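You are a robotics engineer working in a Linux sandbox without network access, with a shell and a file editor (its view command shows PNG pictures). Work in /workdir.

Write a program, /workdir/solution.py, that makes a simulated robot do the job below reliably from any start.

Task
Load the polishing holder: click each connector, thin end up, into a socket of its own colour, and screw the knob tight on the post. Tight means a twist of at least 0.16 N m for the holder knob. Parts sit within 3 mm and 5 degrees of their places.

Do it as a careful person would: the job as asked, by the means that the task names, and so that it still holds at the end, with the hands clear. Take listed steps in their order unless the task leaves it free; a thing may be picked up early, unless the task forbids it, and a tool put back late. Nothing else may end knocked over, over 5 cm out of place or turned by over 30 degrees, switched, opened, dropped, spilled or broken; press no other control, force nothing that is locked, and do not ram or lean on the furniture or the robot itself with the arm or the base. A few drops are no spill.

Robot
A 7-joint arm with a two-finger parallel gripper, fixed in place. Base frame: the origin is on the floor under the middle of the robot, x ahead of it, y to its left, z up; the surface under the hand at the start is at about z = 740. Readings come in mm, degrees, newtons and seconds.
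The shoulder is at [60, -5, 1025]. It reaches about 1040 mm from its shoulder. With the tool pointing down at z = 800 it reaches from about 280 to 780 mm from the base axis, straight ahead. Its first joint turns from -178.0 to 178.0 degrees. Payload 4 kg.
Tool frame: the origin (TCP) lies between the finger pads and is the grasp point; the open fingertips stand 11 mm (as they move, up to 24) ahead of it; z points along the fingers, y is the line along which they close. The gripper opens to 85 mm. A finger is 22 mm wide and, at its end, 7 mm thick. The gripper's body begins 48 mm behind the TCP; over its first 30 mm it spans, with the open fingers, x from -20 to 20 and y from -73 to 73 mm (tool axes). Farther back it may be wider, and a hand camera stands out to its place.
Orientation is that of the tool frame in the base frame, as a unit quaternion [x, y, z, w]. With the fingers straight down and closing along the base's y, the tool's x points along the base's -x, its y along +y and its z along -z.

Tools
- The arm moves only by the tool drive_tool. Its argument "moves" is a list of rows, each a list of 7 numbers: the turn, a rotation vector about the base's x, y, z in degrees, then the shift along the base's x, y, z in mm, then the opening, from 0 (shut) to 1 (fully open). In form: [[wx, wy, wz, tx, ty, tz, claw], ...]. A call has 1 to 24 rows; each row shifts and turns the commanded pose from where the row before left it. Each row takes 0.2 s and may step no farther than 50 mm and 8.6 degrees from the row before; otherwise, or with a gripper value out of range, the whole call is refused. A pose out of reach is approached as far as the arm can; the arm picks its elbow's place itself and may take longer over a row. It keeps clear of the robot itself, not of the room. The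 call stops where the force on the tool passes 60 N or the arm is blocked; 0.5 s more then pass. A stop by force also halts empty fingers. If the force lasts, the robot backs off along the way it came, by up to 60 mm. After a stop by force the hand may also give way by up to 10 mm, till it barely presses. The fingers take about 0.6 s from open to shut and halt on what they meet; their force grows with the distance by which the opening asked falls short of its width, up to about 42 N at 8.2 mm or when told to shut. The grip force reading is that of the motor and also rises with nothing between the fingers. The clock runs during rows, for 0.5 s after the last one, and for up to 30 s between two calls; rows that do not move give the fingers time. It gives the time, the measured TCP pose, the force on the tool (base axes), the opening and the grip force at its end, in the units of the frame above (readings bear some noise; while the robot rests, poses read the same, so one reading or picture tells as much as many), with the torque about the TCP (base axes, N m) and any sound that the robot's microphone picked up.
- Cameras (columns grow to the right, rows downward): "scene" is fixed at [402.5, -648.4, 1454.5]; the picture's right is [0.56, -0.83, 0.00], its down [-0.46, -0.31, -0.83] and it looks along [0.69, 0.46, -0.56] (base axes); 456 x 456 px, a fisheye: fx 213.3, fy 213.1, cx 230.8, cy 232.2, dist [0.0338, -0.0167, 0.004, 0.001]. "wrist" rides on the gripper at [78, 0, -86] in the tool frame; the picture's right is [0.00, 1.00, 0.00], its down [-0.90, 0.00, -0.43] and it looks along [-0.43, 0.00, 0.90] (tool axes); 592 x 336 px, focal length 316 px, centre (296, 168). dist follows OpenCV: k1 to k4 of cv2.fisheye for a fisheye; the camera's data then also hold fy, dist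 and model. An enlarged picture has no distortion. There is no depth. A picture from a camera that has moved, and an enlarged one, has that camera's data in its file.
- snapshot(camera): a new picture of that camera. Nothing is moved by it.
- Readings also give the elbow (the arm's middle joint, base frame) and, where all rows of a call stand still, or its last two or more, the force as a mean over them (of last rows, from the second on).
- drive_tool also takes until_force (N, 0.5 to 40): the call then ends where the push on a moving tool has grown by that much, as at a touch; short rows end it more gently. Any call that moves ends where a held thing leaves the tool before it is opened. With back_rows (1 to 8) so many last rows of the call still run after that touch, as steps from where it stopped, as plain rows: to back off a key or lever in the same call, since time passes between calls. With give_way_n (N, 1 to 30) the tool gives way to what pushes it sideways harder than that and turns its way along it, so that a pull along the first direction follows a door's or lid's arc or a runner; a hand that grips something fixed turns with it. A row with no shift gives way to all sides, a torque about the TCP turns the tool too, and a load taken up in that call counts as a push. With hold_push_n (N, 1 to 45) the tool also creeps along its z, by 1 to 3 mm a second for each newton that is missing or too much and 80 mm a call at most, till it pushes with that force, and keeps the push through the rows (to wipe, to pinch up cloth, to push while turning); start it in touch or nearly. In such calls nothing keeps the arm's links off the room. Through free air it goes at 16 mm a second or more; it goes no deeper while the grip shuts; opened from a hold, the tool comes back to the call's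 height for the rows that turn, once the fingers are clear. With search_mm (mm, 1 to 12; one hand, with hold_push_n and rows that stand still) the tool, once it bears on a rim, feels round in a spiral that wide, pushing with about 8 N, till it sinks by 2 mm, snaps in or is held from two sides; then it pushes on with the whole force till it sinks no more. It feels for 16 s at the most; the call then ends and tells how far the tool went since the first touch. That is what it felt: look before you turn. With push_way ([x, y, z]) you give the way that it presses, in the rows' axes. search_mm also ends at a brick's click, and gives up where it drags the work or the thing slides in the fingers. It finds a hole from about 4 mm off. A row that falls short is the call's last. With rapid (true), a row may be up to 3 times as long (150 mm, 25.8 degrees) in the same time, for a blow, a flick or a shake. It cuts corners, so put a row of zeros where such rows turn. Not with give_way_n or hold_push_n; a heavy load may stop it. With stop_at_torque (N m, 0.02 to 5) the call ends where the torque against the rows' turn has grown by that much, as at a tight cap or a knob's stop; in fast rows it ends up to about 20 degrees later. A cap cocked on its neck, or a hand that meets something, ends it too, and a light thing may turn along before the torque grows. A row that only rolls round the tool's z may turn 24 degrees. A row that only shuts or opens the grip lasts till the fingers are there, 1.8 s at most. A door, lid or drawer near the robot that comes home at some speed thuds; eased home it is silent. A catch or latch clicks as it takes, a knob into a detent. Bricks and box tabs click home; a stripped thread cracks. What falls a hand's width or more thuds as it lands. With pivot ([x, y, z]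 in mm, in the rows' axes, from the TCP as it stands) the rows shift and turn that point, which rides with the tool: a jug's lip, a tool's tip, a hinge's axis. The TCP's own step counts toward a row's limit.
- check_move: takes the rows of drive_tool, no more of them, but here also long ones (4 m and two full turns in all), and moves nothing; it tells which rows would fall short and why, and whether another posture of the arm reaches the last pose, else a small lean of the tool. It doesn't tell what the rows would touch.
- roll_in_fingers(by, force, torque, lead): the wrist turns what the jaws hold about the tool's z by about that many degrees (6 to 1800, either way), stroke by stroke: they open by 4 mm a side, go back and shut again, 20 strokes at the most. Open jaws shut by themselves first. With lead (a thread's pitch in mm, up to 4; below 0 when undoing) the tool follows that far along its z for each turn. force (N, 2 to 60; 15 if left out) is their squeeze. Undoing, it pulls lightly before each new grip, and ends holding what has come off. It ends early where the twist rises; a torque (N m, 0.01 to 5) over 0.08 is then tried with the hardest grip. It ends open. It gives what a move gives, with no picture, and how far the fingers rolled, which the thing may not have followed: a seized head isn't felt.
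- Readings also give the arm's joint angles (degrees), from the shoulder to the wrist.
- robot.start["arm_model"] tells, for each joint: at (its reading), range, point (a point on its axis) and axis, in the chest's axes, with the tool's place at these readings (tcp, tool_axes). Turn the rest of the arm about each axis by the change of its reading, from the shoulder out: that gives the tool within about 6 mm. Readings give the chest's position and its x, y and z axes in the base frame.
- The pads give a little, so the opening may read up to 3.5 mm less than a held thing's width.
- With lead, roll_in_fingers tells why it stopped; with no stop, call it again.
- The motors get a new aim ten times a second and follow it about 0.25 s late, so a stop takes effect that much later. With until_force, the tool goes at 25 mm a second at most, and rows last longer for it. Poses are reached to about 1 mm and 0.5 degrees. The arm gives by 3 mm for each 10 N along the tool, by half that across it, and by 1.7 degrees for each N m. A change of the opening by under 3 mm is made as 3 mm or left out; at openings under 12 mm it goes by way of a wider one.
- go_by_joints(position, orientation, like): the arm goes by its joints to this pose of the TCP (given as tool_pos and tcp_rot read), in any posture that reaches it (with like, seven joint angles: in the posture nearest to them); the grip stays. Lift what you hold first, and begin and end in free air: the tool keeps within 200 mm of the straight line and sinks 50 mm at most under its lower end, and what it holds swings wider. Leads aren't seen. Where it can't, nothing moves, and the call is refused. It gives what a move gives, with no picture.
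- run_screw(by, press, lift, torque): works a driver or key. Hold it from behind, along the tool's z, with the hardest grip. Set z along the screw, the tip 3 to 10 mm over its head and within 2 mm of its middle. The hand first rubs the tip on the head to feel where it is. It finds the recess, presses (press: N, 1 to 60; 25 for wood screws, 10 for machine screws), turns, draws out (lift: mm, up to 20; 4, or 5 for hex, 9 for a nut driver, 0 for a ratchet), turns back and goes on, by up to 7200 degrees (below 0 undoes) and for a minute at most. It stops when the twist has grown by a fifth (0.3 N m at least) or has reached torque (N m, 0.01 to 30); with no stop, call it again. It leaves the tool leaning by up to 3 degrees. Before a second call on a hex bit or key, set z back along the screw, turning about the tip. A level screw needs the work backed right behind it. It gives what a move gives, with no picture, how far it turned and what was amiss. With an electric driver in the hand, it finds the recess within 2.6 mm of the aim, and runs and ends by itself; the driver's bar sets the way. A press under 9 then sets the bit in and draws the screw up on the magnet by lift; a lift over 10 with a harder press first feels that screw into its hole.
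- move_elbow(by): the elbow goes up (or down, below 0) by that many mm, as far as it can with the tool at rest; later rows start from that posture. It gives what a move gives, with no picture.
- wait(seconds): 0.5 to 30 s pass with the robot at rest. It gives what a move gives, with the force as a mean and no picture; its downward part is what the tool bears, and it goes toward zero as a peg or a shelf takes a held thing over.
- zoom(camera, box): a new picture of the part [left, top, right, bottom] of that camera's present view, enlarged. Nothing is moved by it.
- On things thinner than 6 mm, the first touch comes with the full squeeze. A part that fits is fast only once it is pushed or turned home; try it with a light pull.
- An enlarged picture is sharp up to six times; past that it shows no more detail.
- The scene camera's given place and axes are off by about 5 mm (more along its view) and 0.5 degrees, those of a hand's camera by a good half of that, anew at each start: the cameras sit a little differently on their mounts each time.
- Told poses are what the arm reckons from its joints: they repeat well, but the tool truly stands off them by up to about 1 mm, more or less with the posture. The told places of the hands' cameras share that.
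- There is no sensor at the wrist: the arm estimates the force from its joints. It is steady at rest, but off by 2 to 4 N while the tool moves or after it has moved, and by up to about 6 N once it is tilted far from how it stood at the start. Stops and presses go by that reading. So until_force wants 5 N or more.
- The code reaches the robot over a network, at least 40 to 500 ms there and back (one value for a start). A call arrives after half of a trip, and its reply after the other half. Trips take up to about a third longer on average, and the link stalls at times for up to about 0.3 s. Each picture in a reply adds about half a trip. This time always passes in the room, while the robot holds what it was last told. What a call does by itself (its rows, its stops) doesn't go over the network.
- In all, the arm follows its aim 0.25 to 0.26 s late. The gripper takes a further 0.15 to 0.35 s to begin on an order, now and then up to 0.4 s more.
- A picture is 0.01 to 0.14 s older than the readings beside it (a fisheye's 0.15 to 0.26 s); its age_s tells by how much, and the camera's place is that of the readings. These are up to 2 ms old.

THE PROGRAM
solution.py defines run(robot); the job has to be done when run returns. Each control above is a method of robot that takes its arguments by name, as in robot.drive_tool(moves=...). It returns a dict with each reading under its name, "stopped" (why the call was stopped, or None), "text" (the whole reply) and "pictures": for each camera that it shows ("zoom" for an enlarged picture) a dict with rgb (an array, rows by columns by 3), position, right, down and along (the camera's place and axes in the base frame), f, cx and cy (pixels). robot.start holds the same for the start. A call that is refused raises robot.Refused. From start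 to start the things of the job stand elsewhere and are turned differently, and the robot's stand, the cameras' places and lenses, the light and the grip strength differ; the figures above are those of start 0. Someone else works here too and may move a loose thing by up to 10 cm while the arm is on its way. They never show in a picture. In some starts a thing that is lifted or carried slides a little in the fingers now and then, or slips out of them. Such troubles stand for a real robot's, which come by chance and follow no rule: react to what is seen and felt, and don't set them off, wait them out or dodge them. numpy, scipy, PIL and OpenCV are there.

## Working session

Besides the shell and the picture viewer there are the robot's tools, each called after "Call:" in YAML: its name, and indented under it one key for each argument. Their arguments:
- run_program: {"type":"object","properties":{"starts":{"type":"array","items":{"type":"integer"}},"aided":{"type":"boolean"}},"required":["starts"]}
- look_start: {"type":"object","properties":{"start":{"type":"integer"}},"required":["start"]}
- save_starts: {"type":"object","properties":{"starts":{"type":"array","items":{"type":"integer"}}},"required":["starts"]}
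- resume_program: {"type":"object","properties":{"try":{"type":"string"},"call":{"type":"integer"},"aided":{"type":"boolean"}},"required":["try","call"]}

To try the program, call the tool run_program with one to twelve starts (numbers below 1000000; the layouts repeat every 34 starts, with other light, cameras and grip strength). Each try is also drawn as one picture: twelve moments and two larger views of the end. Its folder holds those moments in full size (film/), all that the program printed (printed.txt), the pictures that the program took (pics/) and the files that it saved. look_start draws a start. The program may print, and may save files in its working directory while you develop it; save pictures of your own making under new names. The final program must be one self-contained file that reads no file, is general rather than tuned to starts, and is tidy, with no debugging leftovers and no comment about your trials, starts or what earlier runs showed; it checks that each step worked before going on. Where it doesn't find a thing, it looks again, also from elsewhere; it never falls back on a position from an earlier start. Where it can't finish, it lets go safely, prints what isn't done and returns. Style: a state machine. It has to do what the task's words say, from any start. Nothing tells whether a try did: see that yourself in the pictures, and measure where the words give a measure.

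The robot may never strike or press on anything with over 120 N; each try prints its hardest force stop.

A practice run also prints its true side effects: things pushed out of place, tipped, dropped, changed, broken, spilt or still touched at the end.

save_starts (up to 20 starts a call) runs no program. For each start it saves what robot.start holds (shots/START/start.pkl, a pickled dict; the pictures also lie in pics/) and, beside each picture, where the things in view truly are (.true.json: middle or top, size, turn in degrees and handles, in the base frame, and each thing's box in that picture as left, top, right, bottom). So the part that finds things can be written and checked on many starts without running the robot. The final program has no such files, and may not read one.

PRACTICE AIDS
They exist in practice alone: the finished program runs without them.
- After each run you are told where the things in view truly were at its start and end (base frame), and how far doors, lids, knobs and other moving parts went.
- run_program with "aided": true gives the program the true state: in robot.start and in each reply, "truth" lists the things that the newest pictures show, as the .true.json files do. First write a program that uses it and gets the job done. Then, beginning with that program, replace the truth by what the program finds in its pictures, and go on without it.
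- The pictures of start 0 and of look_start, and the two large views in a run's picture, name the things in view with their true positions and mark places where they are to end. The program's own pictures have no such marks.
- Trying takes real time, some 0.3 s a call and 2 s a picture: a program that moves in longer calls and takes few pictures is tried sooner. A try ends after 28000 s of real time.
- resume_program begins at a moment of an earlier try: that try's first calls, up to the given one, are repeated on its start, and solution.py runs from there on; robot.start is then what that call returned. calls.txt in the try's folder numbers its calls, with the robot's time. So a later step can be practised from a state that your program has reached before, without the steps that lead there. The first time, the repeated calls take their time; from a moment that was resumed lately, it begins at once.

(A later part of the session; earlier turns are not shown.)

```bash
        raise Trouble('the holder does not show clearly')

    def socket_pose(self):
        return self.holder @ frame(RING[self.socket])

    def carry_connector(self):
        self.carry_to_holder(self.socket_pose)
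        return self.aim_connector

    def measure_connector(self):
        """Updates how the connector sits in the fingers; returns whether it has slid."""
        expected = self.arm.tool @ self.in_hand
        fit = fit_held_connector(self.arm.look(apply(expected, (0, 0, 25)), 3.3), expected, self.colour)
        shift, spin = difference(expected, fit.pose)
        log(' hover', fit.id, shift, spin, round(fit.match, 2), self.arm.opening, self.arm.reading['gripper_force'], true_near(self.arm, fit.pose, 'connector'))
        if fit.match < 0.6:
            raise Trouble('the connector does not show clearly in the fingers')
        self.in_hand = inverse(self.arm.tool) @ fit.pose
        return np.linalg.norm(shift) > 2.0 or np.linalg.norm(spin) > 3.0

    def aim_connector(self):
        """Measures the connector just over its socket, where the socket's floor sets off its foot."""
        arm = self.arm
        eye = apply(inverse(self.in_hand) @ arm.mount, (0, 0, 0))
        hover = self.socket_pose() @ frame((eye[0] / eye[2] * (HOVER + 1.5 - SOCKET[2]) - BODY[0], 0, HOVER))
        arm.go(raised(hover, FOOT_CLEAR - hover[2, 3]) @ inverse(self.in_hand))
        arm.go(hover @ inverse(self.in_hand), stride=10, until_force=8)
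        return self.gauge_connector if self.measure_connector() else self.push_connector

    def gauge_connector(self):
        """One picture leaves open how far the foot is from the camera; a touch on the holder's plate tells."""
        arm = self.arm
        self.misses += 1
        if self.misses >= len(AIM_OFFSETS):
            return self.lay_connector
        self.carry_to_holder(lambda: self.holder @ frame((-50, np.copysign(50, RING[self.socket][1]), 0)))
        self.measure_connector()
        corner = self.holder @ frame((-50, np.copysign(50, RING[self.socket][1]), 0))
        arm.go(raised(corner, 25) @ inverse(self.in_hand), stride=10, until_force=8)
        if not arm.touch_down(36):
            raise Trouble('the connector did not touch the plate')
        connector = arm.tool @ self.in_hand
        sight = connector[:3, 3] - apply(arm.tool @ arm.mount, (0, 0, 0))
        self.in_hand = inverse(arm.tool) @ frame(sight * (corner[2, 3] - connector[2, 3]) / sight[2]) @ connector
        log(' gauge', corner[2, 3] - connector[2, 3])
        arm.go(raised(arm.aim, 12))
        self.measure_connector()
        hand = inverse(self.in_hand)
        lowest = apply(hand, [(x, 0, fingertip(arm.opening)) for x in (-11, 11)])[:, 2].min()
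        if not (10 < lowest < 22 and -5 < np.degrees(np.arcsin(hand[0, 2])) < 33):
            return self.lay_connector
        self.carry(self.socket_pose())
        return self.aim_connector

    def push_connector(self):
        """Pushes in small steps, keeping the side force low, till the connector clicks."""
        arm, socket = self.arm, self.socket_pose()
        arm.go(socket @ frame((*AIM_OFFSETS[self.misses], HOVER - 2)) @ inverse(self.in_hand), stride=5)
        rest = arm.force
        inward = -turn('z', bearing_of(socket))[:, 0]
        arm.touch_down(14)
        trace = []
        for _ in range(14):
            load, height = arm.force - rest, apply(inverse(socket) @ arm.tool, self.in_hand[:3, 3])[2]
            trace.append('%.1f@%.1f' % (load[2], height))
            if arm.heard('snap', 'click') or load[2] > 32 or (load[2] > 11 and height > 8.3) or height < -3:
                break
            arm.drive([arm.row(0.7 * inward + (*np.clip(0.25 * load[:2], -1, 1), -3)), arm.row(), arm.row()])
        clicked = arm.heard('snap', 'click')
        log(' push', clicked, *trace, load)
        arm.unload()
        if not clicked:
            return self.gauge_connector
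        self.held = None
        self.filled.add(self.socket)
        self.rescues = 0
        arm.grip(13)
        arm.go(raised(arm.aim, 42), stride=14)
        return self.choose

    def inspect(self):
        """Each socket that has clicked must show its connector."""
        self.arm.asked_opening = FULL_OPENING
        views = [self.check_holder(), self.view_of(self.holder[:3, 3], yaw_of(self.holder), 8, 260, 1.8)]
        empty = {socket for socket in self.filled if all(
            view.colour(apply(self.holder, CONNECTOR_AXIS + RING[socket])) != self.socket_colours[socket]
            for view in views)}
        log('inspect', empty)
        self.filled -= empty
        if empty:
            raise Trouble('a connector is missing from its socket')
        return self.regrip_knob if self.knob_is_on_post() else self.pick_knob

    # ---- a connector that was dropped

    def locate_stray(self):
        """Yields the foot and direction of what looks like the missing connector."""
        known, tried = self.things_of_colour(self.colour), []
        near = self.holder[:3, 3] if self.stray_near is None else self.stray_near
        close_views = (self.view_of(np.array([*place[:2], TABLE_Z]), 0, 22, 300, zoom)
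                       for place, zoom in ((near, 1.0), (self.holder[:3, 3], 1.8)))
        for view in itertools.chain(close_views, self.survey()):
            places = sorted(spot_strays(view, self.colour, known), key=lambda place: np.linalg.norm(place - near))
            log('strays?', *places)
            for place in places:
                if np.linalg.norm((place - near)[:2]) > 350 or any(np.linalg.norm(place - old) < 25 for old in tried):
                    continue
                tried.append(place)
                bearing = np.degrees(np.arctan2(place[1], place[0]))
                views = [self.view_of(place, bearing + yaw, tilt, 260, 2.2)
                         for yaw, tilt in ((0, 25), (0, 46), (-70, 0), (0, 6), (70, 0))]
                keep('carve', views, self.colour, place, self.things(), self.arm.robot.truth)
                found = carve_connector(views, self.colour, place, self.things())
                log('carved', found, found and true_near(self.arm, frame(found[0] + found[1] * 24.6), 'connector', 0))
                if found:
                    return found
        return None

    def find_stray(self):
        self.arm.grip(FULL_OPENING)
        self.rescues += 1
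        self.stray = self.locate_stray() if self.rescues <= MOST_RESCUES else None
        if self.stray is None:
            if self.rescues > 2:
                self.given_up.add([s for s in self.open_sockets() if self.socket_colours[s] == self.colour][-1])
                self.rescues = 0
            raise Trouble(f'a {self.colour} connector was not found')
        foot, way = self.stray
        self.stray_near = foot
        if self.stood is not None and way[2] > 0.95 and np.linalg.norm(foot - self.stood[:3, 3]) < 15:
            return self.pick_from_table
        if (self.bed is not None and way @ self.bed[:3, 0] > 0.94 and abs(way[2]) < 0.15
                and np.linalg.norm(foot - self.bed[:3, 3]) < 25):
            return self.stand_connector
        return self.fetch_stray

    def find_bed(self):
        arm = self.arm
        for bed in spot_beds(list(itertools.islice(self.survey(), 5))):
            poses = bed @ LYING @ RAISING_GRASP, bed @ RAISING_GRASP, bed @ grasp_in_part(0, 0, 9)
            if 50 < abs(yaw_of(bed) - bearing_of(bed)) < 110 and not any(arm.strain(pose) for pose in poses):
                log('bed', bed)
                return self.on_table(bed)
        raise Trouble('there is no room to put a connector down')

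    def stray_grasp(self, foot, way):
        """The pose and opening that take a stray connector with most room around the fingers."""
        things = [(raised(pose, -1.0), blocks) for pose, blocks in self.things()]
        bearing = np.degrees(np.arctan2(foot[1], foot[0]))
        heading = np.degrees(np.arctan2(way[1], way[0]))
        yaws = heading + np.arange(0, 360, 45 if abs(way[2]) > 0.9 else 180)
        choices = []
        for yaw, tilt, lean, along, depth, opening in itertools.product(
                yaws, (0, 12, -12, 24, -24), (0, 10, -10), range(2, 44, 5), (3.0, 1.5), (18, 13)):
            aside = abs((yaw - bearing + 180) % 360 - 180)
            axes = hand_axes(yaw, tilt) @ turn('x', lean)
            dip = 11 * abs(axes[2, 0]) + opening / 2 * abs(axes[2, 1])
            tip = foot + way * along + (0, 0, dip - depth)
            tip[2] = max(tip[2], self.on_table(np.eye(4))[2, 3] + 0.7 + dip)
            pose = frame(tip - axes[:, 2] * fingertip(opening), axes)
            cost = (0.1 * abs(tilt) + 0.5 * abs(lean) + 0.15 * abs(along - 12) + 2 * (3 - depth) + 0.3 * (18 - opening)
                    + 0.01 * aside + 0.2 * self.arm.strain(raised(pose, 40)) + np.random.uniform(0, self.rescues - 1))
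            if aside < 140:
                choices.append((cost, pose, opening))
        best = (np.inf, None, None)
        for cost, pose, opening in sorted(choices, key=lambda choice: choice[0]):
            if cost >= best[0]:
                break
            points = apply(pose, hand_points(opening))
            points = np.vstack([points + (0, 0, height) for height in (0, 12, 24)])
            room = gaps(points[points[:, 2] < FOOT_CLEAR - 5], things).min()
            if cost + 6 * max(0, 1.7 - room) < best[0]:
                best = cost + 6 * max(0, 1.7 - room), pose, opening, room
        log('grasp', best[0], best[1], best[1][:3, 2], best[2:])
        return best[1:3]

    def fetch_stray(self):
        arm, (foot, way) = self.arm, self.stray
        if self.bed is None:
            self.bed = self.find_bed()
        grasp, arm.asked_opening = self.stray_grasp(foot, way)
        arm.travel(raised(grasp, 70), CLEAR)
        touched = arm.touch_down(70)
        log(' down', touched, arm.tool[2, 3] - grasp[2, 3])
        if touched:
            arm.go(raised(arm.aim, 1))
        if not 3 < arm.grip(0) < 13:
            raise Trouble('the fingers did not get the stray connector')
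        across = np.cross(way, np.cross(grasp[:3, 1], way))
        across /= np.linalg.norm(across)
        self.held = 'stray'
        self.in_hand = inverse(arm.tool) @ frame(foot, np.array([np.cross(across, way), across, way]).T)
        arm.go(raised(arm.aim, 70), stride=10, until_force=10)
        return self.lay_connector

    def lay_connector(self):
        """Lays the held connector on the bed, as level as the hand can hold it."""
        arm = self.arm
        self.held = 'stray'
        if self.bed is None:
            self.bed = self.find_bed()
        way = self.in_hand[:3, 2]
        backward = way[0] < 0
        tilt = np.clip(np.degrees(np.arctan2(way[2], way[0] if not backward else -way[0])), -25, 25)
        axes = hand_axes(yaw_of(self.bed) + 180 * backward, -tilt if backward else tilt)
        ends = apply(self.in_hand, [(0, 0, 0), (0, 0, CONNECTOR_LENGTH)]) @ axes.T
        lowest = min(ends[:, 2].min() - BODY[1], axes[2, 2] * fingertip(arm.opening) - 11 * abs(axes[2, 0]))
        pose = frame(self.bed[:3, 3] - (*ends[0, :2], lowest), axes)
        arm.travel(raised(pose, 12), pose[2, 3] + FOOT_CLEAR - TABLE_Z)
        if arm.opening < 3:
            raise Trouble('the part has slipped out')
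        arm.touch_down(22)
        arm.go(raised(arm.aim, 1))
        log(' laid', backward, tilt, arm.tool[2, 3] - pose[2, 3], arm.opening)
        self.held, self.stray_near = None, self.bed[:3, 3]
        arm.grip(20)
        arm.rise(CLEAR)
        return self.find_stray

    def stand_connector(self):
        """Takes the lying connector with the hand leaning over its boot, and sets it on its foot."""
        arm, (foot, way) = self.arm, self.stray
        place = self.on_table(standing(foot, np.degrees(np.arctan2(way[1], way[0]))))
        lying = raised(place, 4) @ LYING
        arm.asked_opening = 22
        arm.travel(raised(lying, 8) @ RAISING_GRASP, CLEAR)
        if arm.touch_down(14):
            arm.go(raised(arm.aim, 1))
        if not 6 < arm.grip(0) < 11:
            raise Trouble('the fingers did not get the stray connector')
        self.held, self.in_hand = 'stray', inverse(arm.tool) @ lying
        wide = arm.opening > 8.2
        log(' raising', arm.opening, apply(inverse(lying), arm.tool[:3, 3]) - RAISING_GRASP[:3, 3], arm.reading['joint angles'])
        arm.go(raised(arm.aim, 60), raised(place, 60) @ inverse(self.in_hand), raised(place, 10) @ inverse(self.in_hand))
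        if not arm.touch_down(18):
            raise Trouble('the connector did not touch the table')
        log(' standing', apply(inverse(place) @ arm.tool, self.in_hand[:3, 3]), arm.reading['joint angles'])
        arm.unload()
        self.held, self.stray_near = None, place[:3, 3]
        self.stood = place if wide else place @ standing((0, 0, 0), -np.copysign(90, yaw_of(place) - bearing_of(place)))
        arm.grip(30)
        arm.go(raised(arm.aim, 70), frame(place[:3, 3] + (0, 0, 130), hand_axes(yaw_of(place), 10)))
        return self.find_stray

    def pick_from_table(self):
        arm, (foot, way) = self.arm, self.stray
        connector = self.on_table(standing(foot + 20 * way, yaw_of(self.stood)))
        grasp = self.connector_grasp(connector)
        arm.asked_opening = 20
        arm.travel(raised(connector, 45) @ grasp, CLEAR)
        fit = Fit(arm.look(apply(connector, (0, 0, 25)), 4.0), connector_outline, connector, LEVEL,
                  [(0, 3, 0.3), (1, 3, 0.3), (5, 10, 5)], ())
        log('pick standing', connector, fit)
        self.stood = self.bed = None
        return self.take_connector(fit.pose if fit.match > 0.5 else connector, grasp)

    # ---- the knob

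    def knob_on_post(self):
        height = max(POST_SHOULDER, THREAD_START - THREAD_PITCH * self.turned / 360)
        return standing(apply(self.holder, (0, 0, height)), bearing_of(self.holder))

    def knob_is_on_post(self):
        return self.turned > 0 and self.fit_knob(self.knob_on_post(), 4.0, freedom=ON_TABLE).match > 0.6

    def pick_knob(self):
        arm, knob = self.arm, self.find_knob() if self.knob is None else self.knob
        self.knob, self.turned = None, 0.0
        if knob is None:
            raise Trouble('the knob was not found')

        def grasp(knob, tilt):
            return standing(knob[:3, 3], bearing_of(knob)) @ grasp_in_part(KNOB_GRIP_HEIGHT, tilt, 2 * KNOB_RADIUS)

        post = self.knob_on_post()
        tilt = arm.easiest_tilt(lambda tilt: [raised(grasp(end, tilt), 40) for end in (knob, post)], range(10, 32, 2), 12)
        arm.asked_opening = 50
        arm.travel(raised(grasp(knob, tilt), 55), CLEAR)
        for _ in range(2):
            fit = self.fit_knob(knob, 3.0)
            log('knob', tilt, fit)
            if fit.match < 0.55:
                raise Trouble('the knob is not where it was')
            knob = fit.pose
            arm.go(grasp(knob, tilt), stride=10, until_force=12)
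        if not 27 < arm.grip(0) < 35:
            raise Trouble('the fingers did not get the knob')
        self.held, self.in_hand = 'knob', inverse(arm.tool) @ standing(knob[:3, 3], bearing_of(knob))
        self.source = arm.tool @ self.in_hand
        return self.set_knob

    def set_knob(self):
        """Sets the knob over the end of the post, the hand turned back for the first stroke."""
        arm = self.arm

        def post():
            return standing(apply(self.holder, (0, 0, POST_TOP)), bearing_of(self.holder) + STROKE / 2)

        self.carry_to_holder(post)
        knob = arm.tool @ self.in_hand
        fit = self.fit_knob(knob, 3.0, freedom=np.array([3, 1, 0, 0, 0, 15]))
        log(' held knob', fit.id, fit.step, fit.match, true_near(arm, knob, 'knob', 14))
        arm.go(raised(post(), 3) @ inverse(self.in_hand), stride=10, until_force=8)
        arm.touch_down(14)
        foot = apply(inverse(post()) @ arm.tool, self.in_hand[:3, 3])
        log(' set', foot)
        if not -5.5 < foot[2] < -1.5:
            raise Trouble('the knob did not go over the post')
        self.held = None
        return self.screw_knob

    def swing(self, degrees, **options):
        """Turns the hand about the post; clockwise it follows the thread down."""
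        arm, rows = self.arm, []
        count = int(np.ceil(max(abs(degrees) / 8, 1)))
        spin, radius = (0, 0, degrees / count), arm.aim[:3, 3] - self.holder[:3, 3]
        for _ in range(count):
            turned = turn('z', spin[2]) @ radius
            rows.append(arm.row(turned - radius + (0, 0, THREAD_PITCH * min(0, spin[2]) / 360), spin))
            radius = turned
        return arm.drive(rows + [arm.row()] * 2, **options)

    def regrip_knob(self, then=None):
        """Goes back with open fingers and takes the knob again, as upright as the arm's reach allows."""
        arm, knob = self.arm, self.knob_on_post()

        def grasp(yaw, tilt):
            return knob @ standing((0, 0, 0), yaw) @ grasp_in_part(KNOB_GRIP_HEIGHT, tilt, 2 * KNOB_RADIUS)

        tilt = arm.easiest_tilt(lambda tilt: [grasp(side * STROKE / 2, tilt) for side in (-1, 0, 1)], range(0, 32, 2), 0)
        arm.grip(42)
        if arm.aim[2, 3] > CLEAR:
            arm.travel(raised(grasp(STROKE / 2, tilt), 25), CLEAR)
        else:
            self.swing(yaw_of(knob) + STROKE / 2 - hand_yaw(arm.aim))
        arm.go(grasp(STROKE / 2, tilt), stride=10)
        if not 27 < arm.grip(0) < 35:
            raise Trouble('the knob is not on the post')
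        return then or self.screw_knob

    def screw_knob(self):
        arm = self.arm
        start = hand_yaw(arm.tool)
        stopped = self.swing(-STROKE, stop_at_torque=0.35)
        self.turned += start - hand_yaw(arm.tool)
        if stopped: log(' stroke', round(self.turned), stopped)
        if self.turned > 360 * (THREAD_START - POST_SHOULDER) / THREAD_PITCH + 900:
            self.turned = 0.0
            raise Trouble('the knob does not take the thread')
        return self.regrip_knob(self.tighten_knob if stopped else self.screw_knob)

    def tighten_knob(self):
        """Turns on by degrees; the twist is what the wrist is rid of when the fingers open."""
        arm = self.arm
        rest = arm.steady_torque()
        trace = []
        for _ in range(25):
            self.swing(-1.0)
            self.turned += 1.0
            trace.append(arm.torque - rest)
            if arm.torque - rest > TIGHTEN_TO:
                break
        loaded = arm.steady_torque()
        arm.grip(42)
        given = loaded - arm.steady_torque()
        log(' tighten', np.array(trace), given, truth(arm, 'holder'))
        self.tight = given > TIGHT
        return self.finish if self.tight else self.regrip_knob

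    # ---- troubles and the end

    def clear_hand(self):
        """Notes a part that has slipped out, lets go of what is not meant to be held, and rises."""
        arm = self.arm
        if self.held and arm.opening < 3:
            self.held, self.stray_near = None, arm.tool[:3, 3]
        if not self.held and arm.asked_opening == 0:
            arm.grip(max(13, arm.opening + 5))
        arm.rise(CLEAR + 20)
        if abs(arm.reading['joint angles'][0] - bearing_of(arm.tool)) > 80:
            arm.rise(HIGH)
            arm.take_posture(self.station(STATIONS[0]))

    def recover(self):
        if self.troubles > MOST_TROUBLES:
            return self.finish
        self.clear_hand()
        if self.holder is None:
            return self.prepare
        return {None: self.take_stock, 'connector': self.gauge_connector,
                'stray': self.lay_connector, 'knob': self.set_knob}[self.held]

    def finish(self):
        self.clear_hand()
        self.arm.rise(CLEAR + 80)
        return None


def run(robot):
    job = Job(robot)
    state = job.prepare
    while state:
        try:
            state = state()
        except (Trouble, robot.Refused) as trouble:
            log('TROUBLE', state.__name__, trouble, job.arm.reading['clock'], job.arm.reading['tool_pos'], job.arm.reading['joint angles'], job.arm.opening)
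            job.troubles += 1
            state = None if job.troubles > 8 else job.recover
    log('END', len(job.filled), job.tight, job.arm.reading['clock'])
E
cat >> dev.py <<'E'
_K = [0]
def keep(tag, *a):
    _K[0] += 1
    def small(v):
        if isinstance(v, list) and v and isinstance(v[0], View): return [small(k) for k in v]
        if isinstance(v, View): return dict(id=0, match=0, jpg=cv2.imencode('.png', v.rgb)[1], **{k: getattr(v, k) for k in ('told', 'camera', 'focal', 'centre', 'tool', 'opening', 'cast')})
        return v
    _pickle.dump([small(v) for v in a], open(f'{tag}{_K[0]}.pkl', 'wb')); log('kept', f'{tag}{_K[0]}')
E
cat > drop.py <<'E'
# practice only: lets go of chosen connectors on the way, to exercise the rescue
DROPS = {1: 0.5, 5: 0.9, 9: 1.0}
_carry = Job.carry; _done = set()
def _c(self, place):
    n = len(self.filled)
    if self.held == 'connector' and n in DROPS and n not in _done:
        _done.add(n); a = self.arm
        goal = raised(place, FOOT_CLEAR - place[2, 3]) @ inverse(self.in_hand); up = raised(a.aim, goal[2, 3] - a.aim[2, 3])
        rows = a.line(*difference(a.aim, up)) + [a.row()]; across = a.line(*difference(up, goal)) + [a.row()] * 3
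        k = max(0, int(round(DROPS[n] * (len(across) - 3))) - 1)
        rows += across[:k] + [r[:6] + [0.2] for r in across[k:]]
        a.drive(rows + [a.row()] * 3); log('DROPPED', n, [t for t in truth(a, 'connector') if t[2] > 5])
        raise Trouble('dropped')
    _carry(self, place)
Job.carry = _c
E
./build.sh drop.py; cat > t2.py <<'E'
from show import *
from solution_lib import *
import time
np.set_printoptions(precision=2,suppress=True,linewidth=200)
out=[];t0=time.time();ims=[]
order=[0,1,11,2,10,3,9,4,8,5,7,6]
for run in sorted(glob.glob('runs/013*')+glob.glob('runs/015*')):
  k=0
  for d in load(run):
    if d['kind']=='held_outline':
        col=['blue','teal','beige'][order[k]%3];k+=1; v=toview(d)
        f=fit_held_connector(v,d['guess'],col); r=inverse(d['guess'])@f.pose
        out.append([*r[:3,3],*Rotation.from_matrix(r[:3,:3]).as_rotvec(degrees=True),f.match])
        if abs(out[-1][0])>1 or abs(out[-1][4])>1 or f.match<.85:
            print(run,d['id'],np.array(out[-1])); d['model']=v.project(apply(f.pose,f.visible_edges()[:,:3])); d['found']=f.found; ims+=[draw(d,gain=1.6)[:,150:450],np.dstack([v.mask(col,d['guess'][:3,3])*255]*3).astype(np.uint8)[:,150:450]]
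out=np.array(out); print(len(out),out.mean(0),out.std(0),out.min(0),out.max(0),time.time()-t0,sep='\n')
if ims: sheet(ims[:18],6)
E
python3 t2.py
```

```text
runs/013_start1 39 [ 5.56  0.8   0.02 -1.32 20.71  0.27  0.62]
runs/013_start1 45 [ 5.58 -0.04  0.17 -2.07 20.6   0.4   0.72]
runs/013_start12 12 [ 1.35  0.12 -0.   -1.04 -0.02  0.    0.99]
runs/013_start12 39 [-7.15  0.15  0.1  -0.64  7.78  0.04  0.59]
runs/013_start12 45 [ 0.1   0.86 -0.02 -1.03  2.86  0.02  0.87]
runs/013_start3 15 [ 0.9  -0.7  -0.07  0.58 -1.59  0.01  0.73]
runs/013_start3 39 [-0.11 -1.12  0.01  0.47  3.01 -0.01  0.89]
runs/013_start4 39 [-6.52 -0.17  0.02 -1.06  7.55  0.07  0.55]
runs/015_start13 37 [ 5.15  0.98  0.02 -0.36 21.17  0.07  0.78]
runs/015_start13 40 [ 5.54  1.04  0.03 -1.63 20.96  0.33  0.74]
runs/015_start14 24 [ 1.02 -0.44 -0.06  0.43 -1.35  0.01  0.82]
runs/015_start14 33 [ 2.03 -0.4  -0.02  0.82 -2.58  0.02  0.73]
runs/015_start22 39 [-5.81 -0.12  0.   -0.2   1.37  0.    0.5 ]
runs/015_start28 39 [-4.67  0.21  0.   -0.76  0.02 -0.    0.39]
runs/015_start6 27 [ 0.17 -0.1  -0.16  0.53 -4.44  0.03  0.94]
runs/015_start6 36 [ 5.17 -0.17  0.01 -1.62 20.3   0.32  0.66]
runs/015_start6 39 [-7.77 -0.61  0.25  0.26  9.71 -0.02  0.59]
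runs/015_start6 45 [ 5.01  0.65  0.08 -0.53 20.71  0.11  0.76]
runs/015_start7 36 [-6.58  0.68 -0.18 -0.18 10.38  0.02  0.78]
runs/015_start7 39 [-4.16  0.62 -0.07 -0.5   5.23  0.03  0.67]
runs/015_start8 36 [ 5.29 -0.63 -0.04 -0.87 20.13  0.17  0.65]
runs/015_start8 39 [ 5.81  0.68  0.08 -1.11 20.1   0.21  0.7 ]
runs/015_start8 42 [ 0.89  0.11 -0.35  0.67 -8.3   0.06  0.74]
runs/015_start8 45 [ 6.16  0.61 -0.06 -0.19 19.63  0.04  0.78]
148
[ 0.02 -0.02 -0.   -0.14  1.5   0.02  0.94]
[1.95 0.48 0.05 0.88 5.14 0.06 0.11]
[-7.77 -1.12 -0.35 -2.07 -8.3  -0.03  0.39]
[ 6.16  1.04  0.25  1.38 21.17  0.4   1.  ]
15.721227884292603
```

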